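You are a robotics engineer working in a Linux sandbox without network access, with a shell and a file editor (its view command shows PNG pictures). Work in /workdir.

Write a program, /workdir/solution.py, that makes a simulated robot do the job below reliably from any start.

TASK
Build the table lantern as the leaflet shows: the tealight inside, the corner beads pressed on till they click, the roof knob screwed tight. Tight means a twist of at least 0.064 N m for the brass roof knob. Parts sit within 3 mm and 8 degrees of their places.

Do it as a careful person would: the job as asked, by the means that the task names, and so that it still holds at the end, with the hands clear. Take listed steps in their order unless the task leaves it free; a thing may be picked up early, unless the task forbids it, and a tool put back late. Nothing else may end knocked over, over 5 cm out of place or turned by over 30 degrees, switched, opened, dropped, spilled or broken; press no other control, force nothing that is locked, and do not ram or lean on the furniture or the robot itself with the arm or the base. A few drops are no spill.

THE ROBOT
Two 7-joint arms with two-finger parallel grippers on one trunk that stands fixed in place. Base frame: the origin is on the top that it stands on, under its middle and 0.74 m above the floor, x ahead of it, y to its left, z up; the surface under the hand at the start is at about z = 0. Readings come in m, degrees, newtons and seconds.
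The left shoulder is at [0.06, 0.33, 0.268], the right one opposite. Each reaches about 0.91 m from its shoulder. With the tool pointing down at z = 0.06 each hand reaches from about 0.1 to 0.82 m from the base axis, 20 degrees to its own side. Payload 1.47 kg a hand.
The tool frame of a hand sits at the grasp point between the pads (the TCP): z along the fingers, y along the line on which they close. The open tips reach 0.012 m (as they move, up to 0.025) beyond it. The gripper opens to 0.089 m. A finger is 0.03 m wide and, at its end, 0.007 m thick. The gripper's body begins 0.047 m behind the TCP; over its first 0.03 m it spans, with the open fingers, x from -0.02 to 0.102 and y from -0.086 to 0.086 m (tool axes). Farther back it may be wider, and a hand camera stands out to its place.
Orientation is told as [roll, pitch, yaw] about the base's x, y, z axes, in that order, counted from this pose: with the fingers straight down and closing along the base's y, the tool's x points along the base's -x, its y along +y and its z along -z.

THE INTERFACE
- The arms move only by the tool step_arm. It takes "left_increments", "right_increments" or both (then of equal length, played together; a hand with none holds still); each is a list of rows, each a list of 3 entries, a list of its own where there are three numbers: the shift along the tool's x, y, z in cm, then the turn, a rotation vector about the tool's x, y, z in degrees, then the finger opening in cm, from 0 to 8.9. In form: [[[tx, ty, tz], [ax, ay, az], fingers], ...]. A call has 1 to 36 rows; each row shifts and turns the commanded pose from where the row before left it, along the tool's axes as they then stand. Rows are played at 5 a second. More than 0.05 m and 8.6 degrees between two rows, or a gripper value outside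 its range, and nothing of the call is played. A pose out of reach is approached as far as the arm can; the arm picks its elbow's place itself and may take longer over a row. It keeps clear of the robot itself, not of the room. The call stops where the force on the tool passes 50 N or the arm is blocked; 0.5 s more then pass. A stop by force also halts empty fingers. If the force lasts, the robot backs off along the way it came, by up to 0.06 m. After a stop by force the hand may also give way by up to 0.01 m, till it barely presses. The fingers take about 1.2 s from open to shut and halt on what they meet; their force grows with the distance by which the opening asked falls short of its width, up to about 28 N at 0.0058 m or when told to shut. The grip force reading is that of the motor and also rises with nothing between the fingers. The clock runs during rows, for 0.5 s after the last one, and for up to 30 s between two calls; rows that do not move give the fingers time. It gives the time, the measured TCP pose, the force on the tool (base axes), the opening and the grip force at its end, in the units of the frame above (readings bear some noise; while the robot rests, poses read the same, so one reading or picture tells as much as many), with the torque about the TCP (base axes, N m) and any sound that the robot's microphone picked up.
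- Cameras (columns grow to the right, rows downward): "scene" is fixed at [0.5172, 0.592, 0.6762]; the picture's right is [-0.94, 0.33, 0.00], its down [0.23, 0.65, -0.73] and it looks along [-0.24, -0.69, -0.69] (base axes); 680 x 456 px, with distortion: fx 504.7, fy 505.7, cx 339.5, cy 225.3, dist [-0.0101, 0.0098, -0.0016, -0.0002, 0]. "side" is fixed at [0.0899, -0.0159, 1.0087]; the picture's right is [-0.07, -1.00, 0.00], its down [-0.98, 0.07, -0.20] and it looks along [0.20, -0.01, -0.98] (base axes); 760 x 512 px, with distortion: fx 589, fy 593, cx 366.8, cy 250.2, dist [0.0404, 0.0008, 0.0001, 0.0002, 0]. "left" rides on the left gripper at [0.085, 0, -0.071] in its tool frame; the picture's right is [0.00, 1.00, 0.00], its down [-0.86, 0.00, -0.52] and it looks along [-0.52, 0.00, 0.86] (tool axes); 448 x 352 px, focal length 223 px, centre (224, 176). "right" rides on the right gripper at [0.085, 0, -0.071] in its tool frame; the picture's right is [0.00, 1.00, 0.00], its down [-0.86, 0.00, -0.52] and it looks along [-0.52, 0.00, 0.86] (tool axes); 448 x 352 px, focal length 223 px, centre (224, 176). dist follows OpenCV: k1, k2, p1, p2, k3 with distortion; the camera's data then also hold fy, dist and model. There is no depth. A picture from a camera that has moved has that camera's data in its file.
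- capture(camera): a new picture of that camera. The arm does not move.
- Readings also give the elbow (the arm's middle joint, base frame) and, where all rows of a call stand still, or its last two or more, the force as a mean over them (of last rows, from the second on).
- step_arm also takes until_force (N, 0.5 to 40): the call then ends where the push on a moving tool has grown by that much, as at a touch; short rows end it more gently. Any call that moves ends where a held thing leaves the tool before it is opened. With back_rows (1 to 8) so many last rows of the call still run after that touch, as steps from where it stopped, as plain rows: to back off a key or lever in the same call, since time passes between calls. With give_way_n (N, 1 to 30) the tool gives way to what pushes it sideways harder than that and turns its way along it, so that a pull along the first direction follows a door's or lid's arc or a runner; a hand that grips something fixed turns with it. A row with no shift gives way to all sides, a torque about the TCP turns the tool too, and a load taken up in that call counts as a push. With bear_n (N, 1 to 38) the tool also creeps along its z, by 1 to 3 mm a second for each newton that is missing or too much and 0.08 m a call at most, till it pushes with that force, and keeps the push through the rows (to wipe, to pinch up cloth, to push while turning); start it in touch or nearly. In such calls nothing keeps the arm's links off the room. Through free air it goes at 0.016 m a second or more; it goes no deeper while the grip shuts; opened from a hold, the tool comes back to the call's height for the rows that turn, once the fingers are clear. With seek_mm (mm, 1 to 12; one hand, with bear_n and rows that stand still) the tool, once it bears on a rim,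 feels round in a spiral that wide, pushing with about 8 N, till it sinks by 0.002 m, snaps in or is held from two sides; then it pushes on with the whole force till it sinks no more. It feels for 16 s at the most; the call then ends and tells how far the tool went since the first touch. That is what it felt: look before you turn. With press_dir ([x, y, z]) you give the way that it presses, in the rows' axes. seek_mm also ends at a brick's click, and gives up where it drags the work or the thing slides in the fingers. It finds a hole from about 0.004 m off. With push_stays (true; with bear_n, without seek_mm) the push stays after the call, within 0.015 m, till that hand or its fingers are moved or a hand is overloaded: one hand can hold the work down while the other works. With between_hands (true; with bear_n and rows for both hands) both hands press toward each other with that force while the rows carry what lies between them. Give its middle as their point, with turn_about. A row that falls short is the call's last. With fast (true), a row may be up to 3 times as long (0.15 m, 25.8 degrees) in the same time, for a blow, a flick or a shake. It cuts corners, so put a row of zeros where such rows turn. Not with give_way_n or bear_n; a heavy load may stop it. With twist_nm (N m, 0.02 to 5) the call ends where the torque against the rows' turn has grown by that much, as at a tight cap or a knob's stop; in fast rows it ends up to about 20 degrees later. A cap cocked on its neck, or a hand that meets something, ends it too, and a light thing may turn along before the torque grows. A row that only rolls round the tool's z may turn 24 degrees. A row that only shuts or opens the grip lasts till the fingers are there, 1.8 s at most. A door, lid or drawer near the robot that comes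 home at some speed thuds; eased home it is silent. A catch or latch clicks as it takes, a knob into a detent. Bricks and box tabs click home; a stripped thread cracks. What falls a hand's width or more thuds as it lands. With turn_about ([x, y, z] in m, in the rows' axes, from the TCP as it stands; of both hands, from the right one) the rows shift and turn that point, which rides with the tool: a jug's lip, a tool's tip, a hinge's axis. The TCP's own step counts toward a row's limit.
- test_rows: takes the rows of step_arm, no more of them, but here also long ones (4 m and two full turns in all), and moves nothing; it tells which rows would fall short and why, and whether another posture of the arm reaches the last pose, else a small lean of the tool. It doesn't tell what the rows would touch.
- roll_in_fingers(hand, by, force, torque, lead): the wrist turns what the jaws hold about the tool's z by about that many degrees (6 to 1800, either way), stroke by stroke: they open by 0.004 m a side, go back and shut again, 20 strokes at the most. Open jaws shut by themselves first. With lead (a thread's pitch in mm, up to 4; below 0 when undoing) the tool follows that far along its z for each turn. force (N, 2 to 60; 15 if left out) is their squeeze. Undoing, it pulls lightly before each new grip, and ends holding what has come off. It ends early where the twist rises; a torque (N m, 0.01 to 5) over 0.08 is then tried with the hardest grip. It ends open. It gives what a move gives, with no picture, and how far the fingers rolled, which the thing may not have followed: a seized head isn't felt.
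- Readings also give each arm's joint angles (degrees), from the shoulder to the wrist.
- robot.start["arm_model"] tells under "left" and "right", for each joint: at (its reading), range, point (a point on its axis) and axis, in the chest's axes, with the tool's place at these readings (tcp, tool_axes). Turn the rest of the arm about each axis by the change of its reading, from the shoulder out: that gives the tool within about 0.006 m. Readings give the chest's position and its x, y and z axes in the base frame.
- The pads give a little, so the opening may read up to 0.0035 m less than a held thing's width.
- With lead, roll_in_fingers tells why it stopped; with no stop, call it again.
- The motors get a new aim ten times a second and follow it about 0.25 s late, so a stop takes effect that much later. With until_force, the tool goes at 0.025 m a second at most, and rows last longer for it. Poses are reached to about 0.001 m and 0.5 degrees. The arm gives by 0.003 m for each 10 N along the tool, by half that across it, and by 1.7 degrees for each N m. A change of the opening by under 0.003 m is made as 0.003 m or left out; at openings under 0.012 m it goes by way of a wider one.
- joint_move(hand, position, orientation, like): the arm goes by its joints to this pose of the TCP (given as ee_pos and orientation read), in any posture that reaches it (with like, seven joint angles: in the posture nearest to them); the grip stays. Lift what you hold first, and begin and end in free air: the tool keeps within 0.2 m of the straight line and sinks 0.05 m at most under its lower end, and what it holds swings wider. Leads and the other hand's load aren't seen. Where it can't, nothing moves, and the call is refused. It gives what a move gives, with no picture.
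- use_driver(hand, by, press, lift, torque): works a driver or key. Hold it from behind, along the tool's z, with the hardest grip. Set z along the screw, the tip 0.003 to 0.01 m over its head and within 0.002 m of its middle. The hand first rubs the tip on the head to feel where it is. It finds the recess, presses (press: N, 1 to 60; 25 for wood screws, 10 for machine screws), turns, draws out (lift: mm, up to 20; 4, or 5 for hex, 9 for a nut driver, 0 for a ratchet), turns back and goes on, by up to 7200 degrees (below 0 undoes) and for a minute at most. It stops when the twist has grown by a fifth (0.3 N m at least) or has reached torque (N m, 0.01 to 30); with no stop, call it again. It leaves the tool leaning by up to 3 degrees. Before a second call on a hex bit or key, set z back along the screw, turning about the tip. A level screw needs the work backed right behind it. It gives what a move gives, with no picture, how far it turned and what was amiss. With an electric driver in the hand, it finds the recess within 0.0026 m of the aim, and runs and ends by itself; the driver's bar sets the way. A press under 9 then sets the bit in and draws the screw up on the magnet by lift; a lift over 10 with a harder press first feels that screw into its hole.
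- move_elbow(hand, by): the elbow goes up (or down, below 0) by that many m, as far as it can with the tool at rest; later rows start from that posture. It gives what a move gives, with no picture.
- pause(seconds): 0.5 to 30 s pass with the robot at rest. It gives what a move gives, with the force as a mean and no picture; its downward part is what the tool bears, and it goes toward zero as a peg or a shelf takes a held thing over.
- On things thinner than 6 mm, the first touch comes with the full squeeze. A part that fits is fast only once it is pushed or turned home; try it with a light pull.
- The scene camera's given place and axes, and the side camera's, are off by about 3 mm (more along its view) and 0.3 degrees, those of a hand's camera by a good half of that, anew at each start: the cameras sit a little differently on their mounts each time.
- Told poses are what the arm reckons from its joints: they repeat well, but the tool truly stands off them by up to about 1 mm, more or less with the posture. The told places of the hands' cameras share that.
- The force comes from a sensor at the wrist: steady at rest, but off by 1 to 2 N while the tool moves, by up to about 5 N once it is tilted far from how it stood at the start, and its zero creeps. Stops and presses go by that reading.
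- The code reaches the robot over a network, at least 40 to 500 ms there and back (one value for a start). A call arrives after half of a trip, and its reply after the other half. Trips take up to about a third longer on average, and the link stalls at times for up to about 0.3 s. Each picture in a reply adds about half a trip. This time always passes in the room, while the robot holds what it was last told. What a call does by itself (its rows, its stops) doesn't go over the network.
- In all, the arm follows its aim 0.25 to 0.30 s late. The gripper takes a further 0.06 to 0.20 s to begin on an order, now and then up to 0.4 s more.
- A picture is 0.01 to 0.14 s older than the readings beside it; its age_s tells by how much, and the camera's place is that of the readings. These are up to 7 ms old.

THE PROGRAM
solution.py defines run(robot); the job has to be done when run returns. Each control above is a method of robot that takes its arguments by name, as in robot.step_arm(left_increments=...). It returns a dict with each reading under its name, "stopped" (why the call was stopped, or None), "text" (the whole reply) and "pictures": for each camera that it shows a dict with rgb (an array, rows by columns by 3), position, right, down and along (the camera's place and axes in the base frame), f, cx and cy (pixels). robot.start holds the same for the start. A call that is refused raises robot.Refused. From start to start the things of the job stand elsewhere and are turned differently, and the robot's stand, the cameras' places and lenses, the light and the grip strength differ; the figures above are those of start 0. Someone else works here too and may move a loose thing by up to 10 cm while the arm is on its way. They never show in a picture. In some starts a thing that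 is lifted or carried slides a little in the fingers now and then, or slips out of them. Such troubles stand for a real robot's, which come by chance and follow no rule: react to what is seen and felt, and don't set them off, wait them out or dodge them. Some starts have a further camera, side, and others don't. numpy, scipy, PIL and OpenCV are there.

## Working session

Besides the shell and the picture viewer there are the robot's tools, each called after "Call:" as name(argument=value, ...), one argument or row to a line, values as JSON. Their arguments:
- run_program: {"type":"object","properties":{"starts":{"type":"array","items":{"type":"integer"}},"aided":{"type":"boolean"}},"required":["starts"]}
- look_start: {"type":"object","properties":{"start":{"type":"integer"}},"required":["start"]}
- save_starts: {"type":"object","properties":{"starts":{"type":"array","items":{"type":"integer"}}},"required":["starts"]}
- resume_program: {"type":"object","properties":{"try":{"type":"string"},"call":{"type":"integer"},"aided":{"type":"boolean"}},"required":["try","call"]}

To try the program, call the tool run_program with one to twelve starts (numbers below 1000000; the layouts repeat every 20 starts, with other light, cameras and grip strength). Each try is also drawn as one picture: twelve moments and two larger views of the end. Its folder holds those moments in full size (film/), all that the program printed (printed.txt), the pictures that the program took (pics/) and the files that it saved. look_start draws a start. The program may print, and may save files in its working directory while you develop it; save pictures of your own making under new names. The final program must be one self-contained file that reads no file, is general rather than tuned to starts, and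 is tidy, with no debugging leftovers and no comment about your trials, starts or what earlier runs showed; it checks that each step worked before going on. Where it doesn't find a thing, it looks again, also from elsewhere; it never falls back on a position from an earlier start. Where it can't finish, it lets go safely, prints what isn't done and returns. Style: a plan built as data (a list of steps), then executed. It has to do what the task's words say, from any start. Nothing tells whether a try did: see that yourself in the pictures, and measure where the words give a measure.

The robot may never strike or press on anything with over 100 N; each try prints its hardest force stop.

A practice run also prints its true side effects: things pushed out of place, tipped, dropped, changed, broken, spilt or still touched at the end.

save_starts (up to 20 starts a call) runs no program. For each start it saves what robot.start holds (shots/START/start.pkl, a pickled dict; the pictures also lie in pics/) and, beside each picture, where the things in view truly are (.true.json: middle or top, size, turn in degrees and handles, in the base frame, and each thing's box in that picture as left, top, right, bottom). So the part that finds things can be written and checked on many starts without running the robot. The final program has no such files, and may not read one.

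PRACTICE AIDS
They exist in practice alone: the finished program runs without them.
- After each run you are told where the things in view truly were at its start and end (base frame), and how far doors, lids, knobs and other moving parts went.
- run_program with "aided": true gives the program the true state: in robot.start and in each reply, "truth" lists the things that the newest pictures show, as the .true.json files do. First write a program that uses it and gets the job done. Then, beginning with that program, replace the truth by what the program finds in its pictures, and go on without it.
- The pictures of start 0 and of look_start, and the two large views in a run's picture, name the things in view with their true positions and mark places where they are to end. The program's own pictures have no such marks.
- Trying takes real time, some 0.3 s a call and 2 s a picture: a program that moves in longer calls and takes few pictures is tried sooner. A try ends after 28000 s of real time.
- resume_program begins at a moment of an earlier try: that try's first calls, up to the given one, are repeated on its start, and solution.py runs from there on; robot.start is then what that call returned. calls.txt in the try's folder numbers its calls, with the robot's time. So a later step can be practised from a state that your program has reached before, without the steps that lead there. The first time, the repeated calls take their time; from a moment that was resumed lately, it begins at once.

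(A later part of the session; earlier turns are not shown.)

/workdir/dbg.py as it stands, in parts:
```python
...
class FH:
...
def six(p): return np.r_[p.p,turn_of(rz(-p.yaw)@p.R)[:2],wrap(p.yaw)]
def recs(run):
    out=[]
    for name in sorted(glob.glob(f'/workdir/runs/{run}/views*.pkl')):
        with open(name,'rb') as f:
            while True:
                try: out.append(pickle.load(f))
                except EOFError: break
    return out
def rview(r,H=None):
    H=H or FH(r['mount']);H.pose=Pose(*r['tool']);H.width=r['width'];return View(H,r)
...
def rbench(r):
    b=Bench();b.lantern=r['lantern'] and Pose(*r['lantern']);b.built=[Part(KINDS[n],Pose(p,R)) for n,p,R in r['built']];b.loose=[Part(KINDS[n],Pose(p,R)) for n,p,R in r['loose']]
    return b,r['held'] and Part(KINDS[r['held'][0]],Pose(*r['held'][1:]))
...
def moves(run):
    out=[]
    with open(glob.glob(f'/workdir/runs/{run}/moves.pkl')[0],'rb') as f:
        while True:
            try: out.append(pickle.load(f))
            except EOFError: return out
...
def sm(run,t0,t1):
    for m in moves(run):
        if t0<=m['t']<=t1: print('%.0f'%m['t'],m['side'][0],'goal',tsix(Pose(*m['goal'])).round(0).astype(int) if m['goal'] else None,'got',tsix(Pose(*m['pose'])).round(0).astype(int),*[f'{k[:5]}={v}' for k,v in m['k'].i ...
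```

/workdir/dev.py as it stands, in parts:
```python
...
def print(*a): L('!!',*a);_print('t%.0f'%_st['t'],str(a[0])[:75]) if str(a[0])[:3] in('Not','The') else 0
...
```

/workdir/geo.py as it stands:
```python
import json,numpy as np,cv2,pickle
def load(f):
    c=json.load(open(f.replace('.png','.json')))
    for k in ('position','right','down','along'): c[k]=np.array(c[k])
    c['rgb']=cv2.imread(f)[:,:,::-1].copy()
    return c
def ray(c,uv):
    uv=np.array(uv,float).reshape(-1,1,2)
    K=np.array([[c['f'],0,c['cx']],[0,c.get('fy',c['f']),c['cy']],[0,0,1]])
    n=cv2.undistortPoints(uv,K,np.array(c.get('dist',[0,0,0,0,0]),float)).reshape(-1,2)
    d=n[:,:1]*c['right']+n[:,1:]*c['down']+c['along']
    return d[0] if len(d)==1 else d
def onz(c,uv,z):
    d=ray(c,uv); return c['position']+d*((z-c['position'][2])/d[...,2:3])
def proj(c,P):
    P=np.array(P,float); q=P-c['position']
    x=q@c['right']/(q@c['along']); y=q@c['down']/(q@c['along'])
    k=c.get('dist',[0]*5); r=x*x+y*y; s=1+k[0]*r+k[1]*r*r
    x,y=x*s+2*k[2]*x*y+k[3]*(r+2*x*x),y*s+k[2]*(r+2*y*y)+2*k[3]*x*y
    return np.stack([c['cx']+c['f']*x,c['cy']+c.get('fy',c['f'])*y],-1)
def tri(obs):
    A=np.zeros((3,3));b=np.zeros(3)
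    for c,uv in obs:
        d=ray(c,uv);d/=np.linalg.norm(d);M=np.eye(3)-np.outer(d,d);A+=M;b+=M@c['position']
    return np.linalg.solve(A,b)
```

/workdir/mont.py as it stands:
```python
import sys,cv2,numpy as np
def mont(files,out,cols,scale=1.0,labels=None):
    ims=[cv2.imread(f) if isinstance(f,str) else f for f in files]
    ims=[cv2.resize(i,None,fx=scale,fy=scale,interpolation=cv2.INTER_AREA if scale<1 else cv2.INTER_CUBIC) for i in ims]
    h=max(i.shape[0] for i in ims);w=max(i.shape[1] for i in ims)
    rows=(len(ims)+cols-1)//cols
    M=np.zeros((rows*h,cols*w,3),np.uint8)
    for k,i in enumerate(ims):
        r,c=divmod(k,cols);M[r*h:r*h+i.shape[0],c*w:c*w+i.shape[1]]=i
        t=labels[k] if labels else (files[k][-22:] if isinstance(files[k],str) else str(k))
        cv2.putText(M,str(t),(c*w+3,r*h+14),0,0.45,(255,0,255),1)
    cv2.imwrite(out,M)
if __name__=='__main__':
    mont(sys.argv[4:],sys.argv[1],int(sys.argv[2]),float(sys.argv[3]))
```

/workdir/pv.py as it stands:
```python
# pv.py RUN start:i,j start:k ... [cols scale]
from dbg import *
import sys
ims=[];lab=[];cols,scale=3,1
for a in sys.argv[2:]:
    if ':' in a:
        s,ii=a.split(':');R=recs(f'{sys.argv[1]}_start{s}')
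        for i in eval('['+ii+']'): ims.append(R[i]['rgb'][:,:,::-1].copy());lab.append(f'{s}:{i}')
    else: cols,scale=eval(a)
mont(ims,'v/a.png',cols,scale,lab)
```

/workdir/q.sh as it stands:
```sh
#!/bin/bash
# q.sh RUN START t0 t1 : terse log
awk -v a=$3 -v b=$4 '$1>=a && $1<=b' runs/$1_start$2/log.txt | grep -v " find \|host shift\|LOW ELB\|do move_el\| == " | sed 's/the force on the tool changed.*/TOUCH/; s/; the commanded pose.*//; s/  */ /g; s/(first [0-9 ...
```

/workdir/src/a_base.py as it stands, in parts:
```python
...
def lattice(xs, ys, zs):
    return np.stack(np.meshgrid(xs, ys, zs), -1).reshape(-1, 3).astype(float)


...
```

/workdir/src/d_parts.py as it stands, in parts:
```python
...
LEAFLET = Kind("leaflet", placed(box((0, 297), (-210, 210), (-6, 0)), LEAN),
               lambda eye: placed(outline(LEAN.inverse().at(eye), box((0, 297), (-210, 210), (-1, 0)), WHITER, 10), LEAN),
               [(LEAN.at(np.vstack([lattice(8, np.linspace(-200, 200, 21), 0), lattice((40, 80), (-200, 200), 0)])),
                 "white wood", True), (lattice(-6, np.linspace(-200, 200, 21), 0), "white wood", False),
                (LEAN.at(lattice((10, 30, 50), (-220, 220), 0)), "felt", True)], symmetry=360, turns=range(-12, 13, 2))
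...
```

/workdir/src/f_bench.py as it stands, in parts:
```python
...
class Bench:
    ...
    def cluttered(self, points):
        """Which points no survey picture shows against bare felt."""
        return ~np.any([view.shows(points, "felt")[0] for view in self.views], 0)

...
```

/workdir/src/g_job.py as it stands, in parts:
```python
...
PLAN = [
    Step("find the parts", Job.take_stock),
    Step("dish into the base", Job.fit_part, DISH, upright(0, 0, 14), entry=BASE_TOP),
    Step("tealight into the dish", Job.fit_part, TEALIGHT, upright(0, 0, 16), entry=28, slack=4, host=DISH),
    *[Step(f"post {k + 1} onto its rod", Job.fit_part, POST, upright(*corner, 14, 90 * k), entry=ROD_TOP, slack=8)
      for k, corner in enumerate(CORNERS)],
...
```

View /workdir/v/a.png

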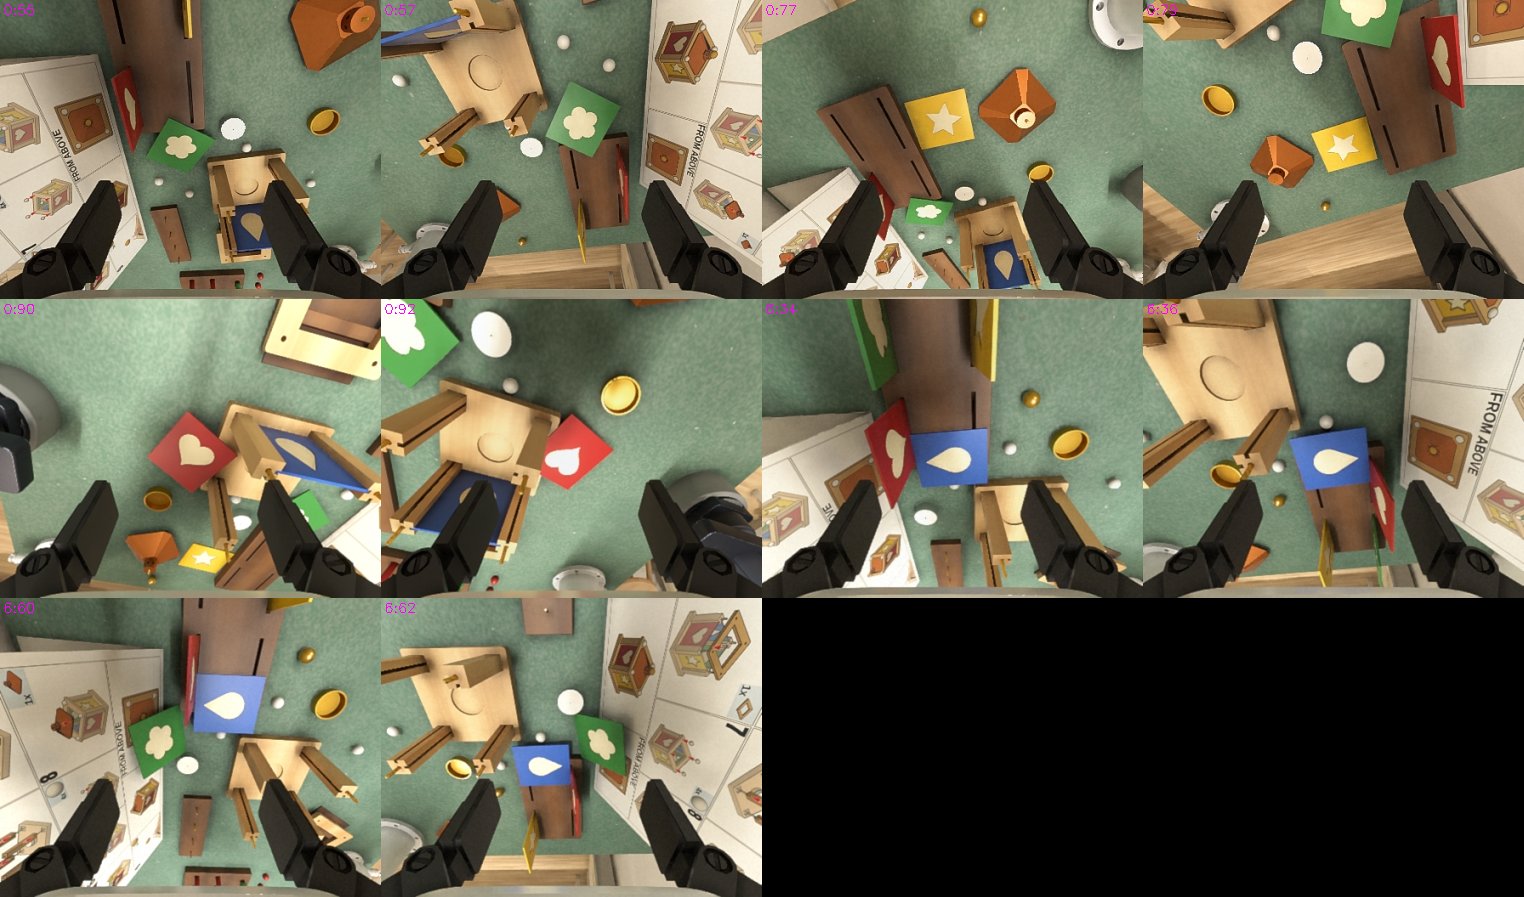

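```bash
cd /workdir && ./q.sh 035 1 709 918 150 | grep -v "lantern\|room"; ./q.sh 035 3 500 660 150| grep -v "lantern\|room"; ./q.sh 035 4 556 824 | sed 's/lean 0 z[^]]*] y[^]]*]//' | grep -v "lantern"; echo;  ./q.sh 035 8 491 800 | sed 's/lean 0 z[^]]*] y[^]]*]//'| grep -v "lantern"
```

```text
#69  709 seat [0.91] 
 709 RESULT post 3 onto its rod OK 285 s
 709 choose FAIL
 709 !! the post is out of reach
 785 choose r post c[477.7 -59.4 10.3] lean 90 z[-0.85 0.53 -0. ] y[-0.53 -0.85 -0.01]  tilt 45)
#77  797 part post [0.12 -0.13 0.01] s0.97  
#78  803 part post [0.22 -0.1 0.01] s0.95  
 813 DROP post carry row 6 [294. -110. 231.]
 817 set_down [220. -140. 0. 0. 0. 120.] FAIL
 817 !! the post has left the fingers
#79 #80  834 locate 2 post c[271.1 -74.2 32.8] lean 64 z[-0.67 0.59 0.44] y[-0.62 -0.78 0.1 ] s0.72 
#81 #82 #83 #84  877 locate 4 post c[271.3 -70.7 23.5] lean 78 z[-0.75 0.63 0.2 ] y[0.09 0.4 -0.91] s0.77 
 877 choose FAIL
 877 !! the post is out of reach
 918 RESULT post 4 onto its rod FAILED 209 s
#58  500 seat [0.87] 
 500 RESULT post 3 onto its rod OK 101 s
 500 choose l post c[532.4 157.6 18.4] lean 83 z[-0.76 -0.63 0.13] y[-0.19 0.03 -0.98]  tilt 38)
#59  509 part post [-0.2 -0.02 -0. ] s0.93  
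#60  515 part post [0.29 0.35 0.01] s0.97  
 519 DROP post lift row 1 [499. 121. 198.]
 522 !! the post has left the fingers
#61 #62  537 locate 2 post c[531.6 155.5 15.9] lean 82 z[-0.58 -0.8 0.14] y[0.04 -0.2 -0.98] s0.91 
#63 #64 #65 #66  578 locate 4 post c[531.4 157. 17.3] lean 84 z[-0.58 -0.8 0.11] y[0.79 -0.6 -0.14] s0.89 
 578 choose l post c[531.4 157. 17.3] lean 96 z[0.58 0.8 -0.11] y[-0.79 0.6 0.14]  tilt 52)
 591 text the left wrist leant on something up to 37 N | stops so far: 1 | stopped in row 30 left hand): the arm was blocked
 591 !! stopped in row 30 left hand): the arm was blocked
 593 text stops so far: 1
 594 text stops so far: 1
 594 choose l post c[531.4 157. 17.3] lean 96 z[0.58 0.8 -0.11] y[-0.79 0.6 0.14]  tilt 52)
 600 text the left wrist leant on something up to 31 N | stops so far: 2 | stopped in row 3 left hand): the arm was blocked hand on something outside)
 601 text the left wrist leant on something up to 31 N | stops so far: 3 | stopped in row 1 left hand): the arm was blocked hand on something outside)
 601 !! stopped in row 1 left hand): the arm was blocked hand on something outside)
 602 text the left wrist leant on something up to 7 N | stops so far: 3
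 608 text stops so far: 3
 608 choose l post c[531.4 157. 17.3] lean 96 z[0.58 0.8 -0.11] y[-0.79 0.6 0.14]  tilt 52)
 612 text the left wrist leant on something up to 13 N | stops so far: 4 | stopped in row 2 left hand): the arm was blocked hand on something outside)
 614 text the left wrist leant on something up to 29 N | stops so far: 5 | stopped in row 2 left hand): the arm was blocked hand on something outside)
 614 !! stopped in row 2 left hand): the arm was blocked hand on something outside)
 615 text the left wrist leant on something up to 8 N | stops so far: 5
 616 text the left wrist leant on something up to 35 N | stops so far: 6 | stopped in row 1 left hand): the arm was blocked hand on something outside)
 617 text the left wrist leant on something up to 46 N | hardest press of base trunk or arm so far: 46 N | stops so far: 7 | stopped in row 1 left han
 617 choose l post c[531.4 157. 17.3] lean 96 z[0.58 0.8 -0.11] y[-0.79 0.6 0.14]  tilt 52)
 618 text the left wrist leant on something up to 58 N | hardest press of base trunk or arm so far: 46 N | stops so far: 8 | stopped in row 1 left han
 620 text the left wrist leant on something up to 58 N | hardest press of base trunk or arm so far: 58 N | stops so far: 9 | stopped in row 1 left han
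 620 !! stopped in row 1 left hand): the arm was blocked hand on something outside)
 621 text the left wrist leant on something up to 7 N | hardest press of base trunk or arm so far: 58 N | stops so far: 9
 626 text hardest press of base trunk or arm so far: 58 N | stops so far: 9
 626 choose l post c[531.4 157. 17.3] lean 96 z[0.58 0.8 -0.11] y[-0.79 0.6 0.14]  tilt 52)
 630 text the left wrist leant on something up to 17 N | hardest press of base trunk or arm so far: 58 N | stops so far: 10 | stopped in row 2 left ha
 634 text the left wrist leant on something up to 57 N | hardest press of base trunk or arm so far: 58 N | stops so far: 11 | stopped in row 2 left ha
 634 !! stopped in row 2 left hand): the arm was blocked hand on something outside)
 635 text the left wrist leant on something up to 16 N | hardest press of base trunk or arm so far: 58 N | stops so far: 11
 641 text hardest press of base trunk or arm so far: 58 N | stops so far: 11
 641 choose l post c[531.4 157. 17.3] lean 96 z[0.58 0.8 -0.11] y[-0.79 0.6 0.14]  tilt 52)
 646 text the left wrist leant on something up to 42 N | hardest press of base trunk or arm so far: 58 N | stops so far: 12 | stopped in row 3 left ha
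 647 text the left wrist leant on something up to 16 N | hardest press of base trunk or arm so far: 58 N | stops so far: 13 | stopped in row 1 left ha
 647 !! stopped in row 1 left hand): the arm was blocked
 648 text hardest press of base trunk or arm so far: 58 N | stops so far: 13
 653 text hardest press of base trunk or arm so far: 58 N | stops so far: 13
 653 choose l post c[531.4 157. 17.3] lean 96 z[0.58 0.8 -0.11] y[-0.79 0.6 0.14]  tilt 52)
 658 text the left wrist leant on something up to 26 N | hardest press of base trunk or arm so far: 58 N | stops so far: 14 | stopped in row 3 left ha
 660 text the left wrist leant on something up to 12 N | hardest press of base trunk or arm so far: 58 N | stops so far: 15 | stopped in row 1 left ha
 660 !! stopped in row 1 left hand): the arm was blocked
 660 RESULT post 4 onto its rod FAILED 159 s
#58  564 part bead [-4.61 -0.79 0. ] s0.93  
#59  570 part bead [-0.33 0.31 0. ] s0.75  
 576 DROP bead carry row 7 [237. -272. 191.]
 580 !! the bead has left the fingers
#60 #61  595 locate 2 bead c[200.3 -256. 130.1]  hole tilt 100 az -40 s0.64 
#62 #63 #64 #65  622 locate 4 None s0.50 
#66 #67 #68 #69 #70  653 locate 5 bead c[199.5 -253.9 130.4]  s0.64 
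#71 #72 #73 #74  688 locate 4 None s0.89 
#75 #76 #77 #78 #79  723 locate 5 bead c[201.8 -254.5 130.7]  s0.53 
#80 #81 #82 #83  757 locate 4 None s0.79 
#84 #85 #86 #87 #88  790 locate 5 bead c[200.1 -255.3 130.3]  s0.62 
#89 #90 #91 #92  824 locate 4 None s0.64 
 824 !! the bead is nowhere to be seen
 824 RESULT bead 2 pressed on till it clicks FAILED 269 s

#53  500 part bead [-2.02 -0.33 0. ] s1.00  
#54  506 part bead [0.13 -0. 0. ] s1.00  
 508 text stopped in row 1 right hand): the held thing left the tool
 508 !! stopped in row 1 right hand): the held thing left the tool
 519 choose r bead c[272.5 -242.7 7.5]   tilt 40)
#55  526 part bead [0. 0. 0.] s0.00  FAIL
 526 !! the bead is not where it was
#56 #57  544 locate 2 bead c[362.3 -388.8 7.5]  s1.00 
#58 #59 #60 #61  590 locate 4 bead c[361.8 -388.4 7.9]  s1.00 
 590 choose r bead c[361.8 -388.4 7.9]   tilt 0)
#62  604 part bead [0.21 -0.09 0. ] s0.79  
#63  609 part bead [0. 0. 0.] s0.00  FAIL
 609 !! the bead is not where it was
#64 #65  629 locate 2 bead c[361.4 -388.2 7.9]  s1.00 
#66 #67 #68 #69  673 locate 4 bead c[361.7 -388.5 8. ]  s0.96 
 673 choose r bead c[361.7 -388.5 8. ]   tilt 0)
#70  687 part bead [0.04 0.18 0. ] s0.79  
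#71  693 part bead [0. 0. 0.] s0.00  FAIL
 693 !! the bead is not where it was
#72 #73  713 locate 2 bead c[361.4 -388. 8. ]  s1.00 
#74 #75 #76 #77  757 locate 4 bead c[361.9 -388.3 7.9]  s1.00 
 757 choose r bead c[361.9 -388.3 7.9]   tilt 0)
#78  771 part bead [-0.04 -0.11 0. ] s0.75  
#79  777 part bead [0. 0. 0.] s0.00  FAIL
 777 !! the bead is not where it was
#80 #81  797 locate 2 bead c[361.4 -388.2 7.8]  s1.00 
```

```bash
cd /workdir && python - <<'EOF'
from dbg import *
sm('035_start3',578,601)
print([ (m['q'],m['elb'].round()) for m in moves('035_start3') if 590<m['t']<592])
sm('035_start8',504,520)
EOF
./q.sh 035 8 2378 2660 | sed 's/lean 0 z[^]]*] y[^]]*]//'| grep -v "lantern"; python pv.py 035 3:0,61,62 8:54,62,63 4:71,73 1:82,84  4,.85
```

```text
578 l goal [511 212 154   0   0 -70] got [511 212 154   0   0 -70] grip=88.9 until=6.0  F [0.4, 0.4, 0.1] w 89 q7 121
584 l goal [511 212 260   0   0 -70] got [511 211 260   0   0 -70]  F [0.3, -0.1, -0.5] w 89 q7 126
591 l goal [576 191 260   7  51  53] got [565 192 260   7  52  54] grip=36 STOP F [0.5, -0.2, 0.1] w 36 q7 -87
593 l goal None got [565 192 260   7  52  54] grip=50.0  F [0.1, 0.0, 0.1] w 50 q7 -87
594 l goal [565 192 260   7  52  54] got [565 192 260   7  52  54] until=25  F [0.1, 0.0, 0.1] w 50 q7 -87
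600 l goal [576 191 130   7  51  53] got [576 191 141   7  51  53] grip=36 until=6.0 STOP F [-0.3, -0.1, 0.4] w 36 q7 -93
601 l goal [576 191 130   7  51  53] got [577 191 136   6  51  53] grip=36 until=6.0 STOP F [-0.2, 0.2, 0.1] w 36 q7 -94
[([138.5, -69.1, -94.4, 68.6, -17.2, 104.3, -87.0], array([301., 473., 369.]))]
506 r goal [ 267 -234   31    0   40  120] got [ 267 -234   31    0   40  120] until=4.0  F [0.3, -0.4, 0.3] w 32 q7 145
508 r goal None got [ 267 -234   31    0   40  120] grip=0 STOP F [0.1, -0.2, 0.5] w 0 q7 145
509 r goal None got [ 267 -234   31    0   40  120] grip=14.0  F [0.3, -0.3, 0.5] w 14 q7 145
519 r goal [ 267 -234  260    0   40  120] got [ 267 -233  260    0   40  120] until=25  F [0.5, -0.5, 0.2] w 14 q7 102
#231  2378 seat [0.99] 
 2378 RESULT roof onto the frame OK 104 s
 2385 choose l knob c[208.7 -228.5 8.8]   tilt 0)
#236  2421 part knob [-1.82 1.3 0. ] s0.89  
#237  2427 part knob [0.11 0.42 0. ] s0.93  
 2433 DROP knob carry row 3 [323. -126. 223.]
 2436 !! the knob has left the fingers
#238 #239  2451 locate 2 knob c[292.7 8.5 16.5]  hole tilt 132 az -72 s0.68 
#240 #241 #242 #243  2493 locate 4 knob c[293. 8.3 15.9]  hole tilt 132 az -104 s0.69 
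 2493 choose l knob c[293. 8.3 15.9]  hole tilt 132 az -104 tilt 0)
#244  2504 part knob [1.33 -1.43 0. ] s0.82  
 2511 !! stopped in row 1 left hand): TOUCH
 2522 choose l knob c[294.3 6.9 15.9]  hole tilt 132 az -104 tilt 0)
#245  2528 part knob [0.51 -1.21 0. ] s0.82  
 2535 !! stopped in row 1 left hand): TOUCH
 2545 choose l knob c[294.8 5.7 15.9]  hole tilt 132 az -104 tilt 0)
#246  2551 part knob [-0.78 -0.56 0. ] s0.75  
 2558 !! stopped in row 1 left hand): TOUCH
 2569 choose l knob c[294. 5.1 15.9]  hole tilt 132 az -104 tilt 0)
#247  2575 part knob [0.35 -0.22 0. ] s0.93  
 2582 !! stopped in row 1 left hand): TOUCH
 2592 choose l knob c[294.4 4.9 15.9]  hole tilt 132 az -104 tilt 0)
#248  2598 part knob [0.21 -0.02 0. ] s0.79  
 2605 !! stopped in row 1 left hand): TOUCH
 2616 choose l knob c[294.6 4.9 15.9]  hole tilt 132 az -104 tilt 0)
#249  2622 part knob [0.81 -1.96 0. ] s0.79  
 2629 !! stopped in row 1 left hand): TOUCH
 2640 choose l knob c[295.4 2.9 15.9]  hole tilt 132 az -104 tilt 0)
#250  2645 part knob [0.37 -0.66 0. ] s0.75  
 2652 !! stopped in row 1 left hand): TOUCH
 2652 RESULT knob screwed tight FAILED 274 s
```

View /workdir/v/a.png

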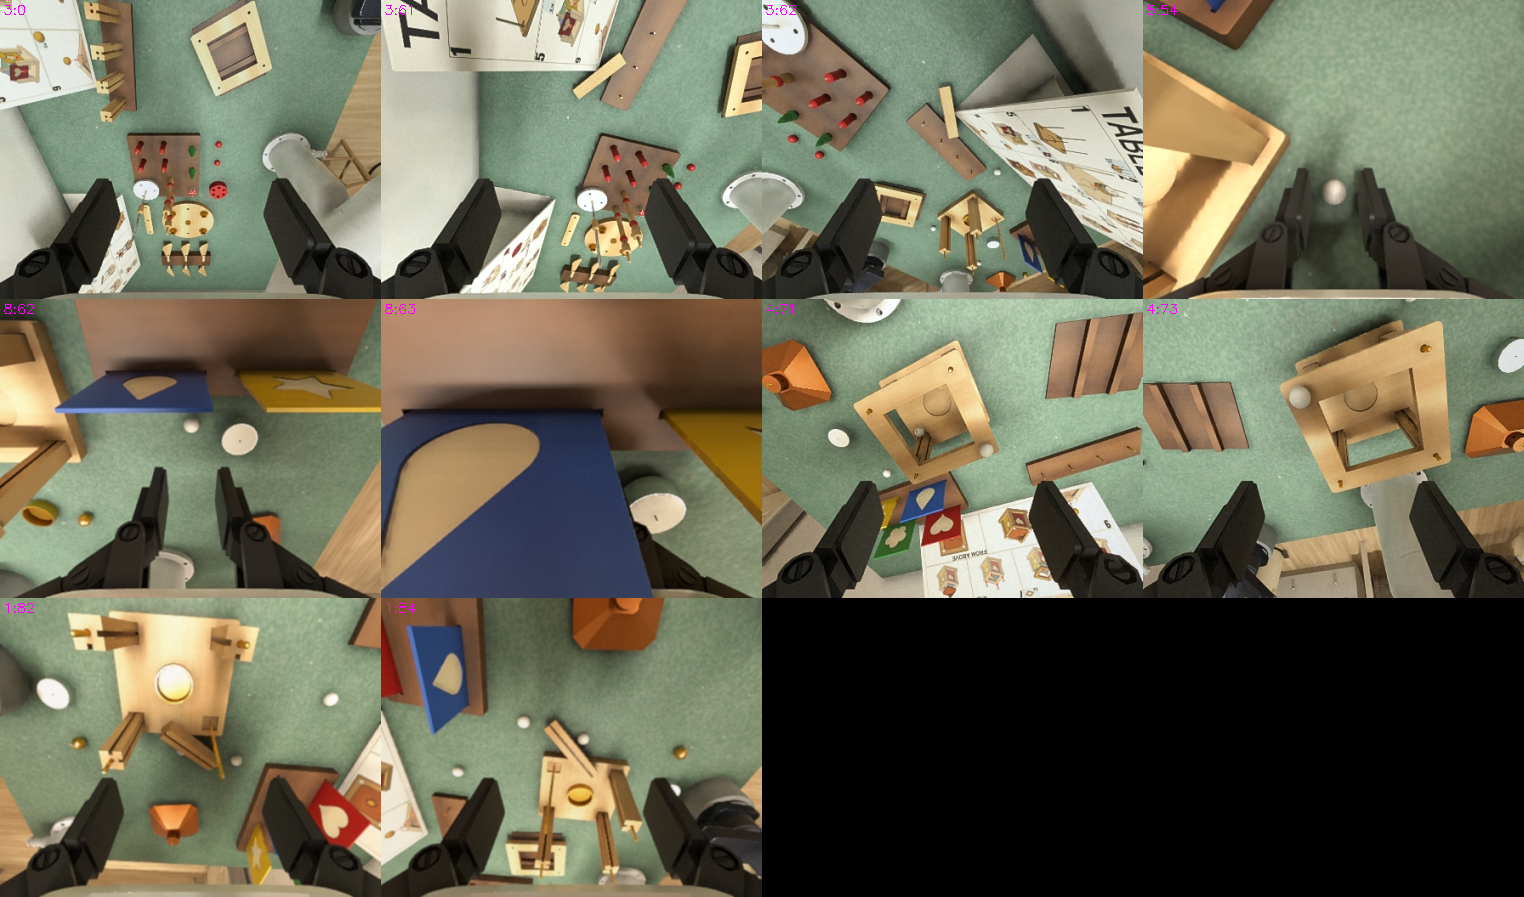

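```bash
cd /workdir
for a in "4 824 1881" "5 496 2500"; do ./q.sh 035 $a | sed 's/#[0-9]* //g; s/lean 0 z[^]]*] y[^]]*]//' | grep "locate 4\|stroke\|set_down\|DROP\|RESULT\|!!\|text" | grep -v "snap\|roll" | sed 's/locate 4//; s/  */ /g; s/pressed.*clicks//' | cut -c1-90; done
```

```text
 824 None s0.64 
 824 !! the bead is nowhere to be seen
 824 RESULT bead 2  FAILED 269 s
 855 DROP bead lift row 1 [359. -470. 191.]
 858 !! the bead has left the fingers
 918 bead c[391.2 -609.4 9.1] hole tilt 100 az 80 s0.93 
 936 stroke 37.6 [396.3 -589.6 36.6] [0.2 -0.4 1.1]
 992 bead c[394.6 -595.8 7.8] s0.89 
 1041 RESULT bead 3  OK 207 s
 1041 !! the bead is out of reach
 1135 DROP bead carry row 4 [386. -199. 188.]
 1139 set_down [160. 100. 0. 0. 0. 120.] FAIL
 1139 !! the bead has left the fingers
 1200 bead c[392.5 -223.9 9.6] hole tilt 148 az 8 s0.78 
 1200 !! the bead is out of reach
 1306 set_down [180. 40. 0. 0. 0. 60.] 
 1363 bead c[177.8 38.8 9.5] hole tilt 148 az 96 s1.00 
 1384 stroke 37.9 [176.8 68.8 36.9] [0.5 -0.1 0.6]
 1441 bead c[177.9 61. 7.7] s1.00 
 1485 RESULT bead 4  OK 444 s
 1502 DROP roof lift row 1 [139. -503. 225.]
 1506 !! the roof has left the fingers
 1555 roof c[151.6 -501.6 28.8] s0.99 
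 1590 RESULT roof onto the frame OK 105 s
 1609 DROP knob lift row 1 [150. -611. 180.]
 1613 !! the knob has left the fingers
 1673 knob c[328.4 -673.3 9.4] s1.00 
 1881 RESULT knob screwed tight OK 291 s
 496 RESULT frame onto the rods OK 121 s
 520 DROP bead carry row 6 [415. 94. 180.]
 526 !! the bead has left the fingers
 590 bead c[198.5 155.2 9.2] s0.93 
 658 !! the bead does not go in
 682 set_down [160. 60. 0. 0. 0. 30.] 
 742 bead c[157.3 61. 9.1] hole tilt 92 az -176 s1.00 
 761 stroke 38.2 [138.1 60.8 36.9] [-0.9 -0.1 -0.1]
 824 bead c[144.4 60.8 8. ] s0.96 
 870 RESULT bead 1  OK 374 s
 891 DROP bead lift row 0 [172. 190. 144.]
 895 !! the bead has left the fingers
 959 bead c[184.1 194.5 9. ] s1.00 
 1024 !! the bead does not go in
 1046 set_down [160. 60. 0. 0. 0. 0.] 
 1107 bead c[157.8 61.9 9. ] hole tilt 92 az -128 s1.00 
 1124 stroke 37.4 [144.1 47.9 36.5] [-0.3 0.4 2.4]
 1187 bead c[147.5 51.5 8.1] s0.89 
 1238 RESULT bead 2  OK 368 s
 1272 DROP bead carry row 0 [266. -143. 187.]
 1276 !! the bead has left the fingers
 1342 bead c[201.1 -129.8 8.9] hole tilt 132 az 128 s1.00 
 1361 stroke 38.4 [182.8 -109.7 38.8] [-0.2 1.8 2.3]
 1428 bead c[190. -114.5 7.5] s0.96 
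 1474 RESULT bead 3  OK 236 s
 1496 DROP bead lift row 1 [495. -31. 189.]
 1499 !! the bead has left the fingers
 1558 bead c[437.4 45.2 8.8] hole tilt 92 az 88 s1.00 
 1558 !! the bead is out of reach
 1672 set_down [160. 100. 0. 0. 0. 30.] 
 1677 !! the arm fell short
 1763 bead c[160. 99.1 9.2] hole tilt 100 az 128 s1.00 
 1780 !! the bead is not where it was
 1850 bead c[220.1 64.2 9.4] hole tilt 148 az 24 s1.00 
 1892 set_down [160. 100. 0. 0. 0. -60.] 
 1958 bead c[160.5 99.8 9.3] hole tilt 132 az -40 s1.00 
 1983 stroke 38.0 [184. 86.2 36.9] [-0.2 0.1 0.9]
 2043 bead c[177.8 90.2 7.6] s1.00 
 2089 RESULT bead 4  OK 615 s
 2120 DROP roof carry row 5 [232. -146. 224.]
 2124 !! the roof has left the fingers
 2175 roof c[311.5 -155.4 28.3] s1.00 
 2209 RESULT roof onto the frame OK 120 s
 2219 !! the knob is not where it was
 2287 knob c[106. -158.7 10.4] hole tilt 156 az -24 s0.96 
 2316 DROP knob carry row 0 [132. -80. 226.]
 2319 set_down [220. 120. 0. 0. 0. 0.] FAIL
 2319 !! the knob has left the fingers
 2381 knob c[103.4 -112.7 10.6] hole tilt 164 az -144 s0.96 
 2404 stroke 41.8 [70.2 -130.8 41.3] [-0.6 2.1 2.3]
 2463 knob c[78.7 -125.4 8.5] s0.96 
```

```bash
cd /workdir && ls shots | tr '\n' ' '; python - <<'EOF'
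from dbg import *
ims=[]
for n in range(9):
    R=recs(f'035_start{n}');H={s:FH() for s in('left','right')};V=[rview(r,H[r['side']]) for r in R[:5]]
    b,_=rbench(R[6]);b.views=V
    P=lattice(np.arange(-300,900,4),np.arange(-900,900,4),0);free=(~b.cluttered(P)).reshape(450,300)
    xs=np.arange(-300,900,4)[free[100:350].mean(0)>.25];ys=np.arange(-900,900,4)[free[:,100:200].mean(1)>.3]
    print(n,xs.min(),xs.max(),ys.min(),ys.max(),[six(p.pose)[[0,1,5]] for p in b.loose if p.kind is LEAFLET])
fs=sorted(glob.glob('shots/*/pics/*scene.png'))[:20]
print(len(fs))
mont([cv2.imread(f) for f in fs[:12]],'v/a.png',4,.56,[f.split('/')[1] for f in fs[:12]])
EOF
```

```text
0 1 10 11 12 13 14 15 16 17 18 19 2 3 4 5 6 7 8 9 0 -48 744 -424 896 [array([548.18, -11.11,  -1.31])]
1 -48 744 -424 896 [array([541.37,  -8.1 ,   1.17])]
2 -48 744 -420 896 [array([544.66,  19.31,   2.32])]
3 -48 744 -520 896 [array([536.  , -63.07,  -0.36])]
4 -48 744 -732 896 [array([ 545.72, -276.28,   -0.62])]
5 -44 748 -424 896 [array([552. , -76.7,  -0.8])]
6 -48 744 -424 896 [array([546.31,  29.54,  -0.99])]
7 -48 744 -424 896 [array([547.41,  26.97,   0.84])]
8 -44 744 -624 896 [array([ 546.28, -242.39,    2.25])]
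20
```

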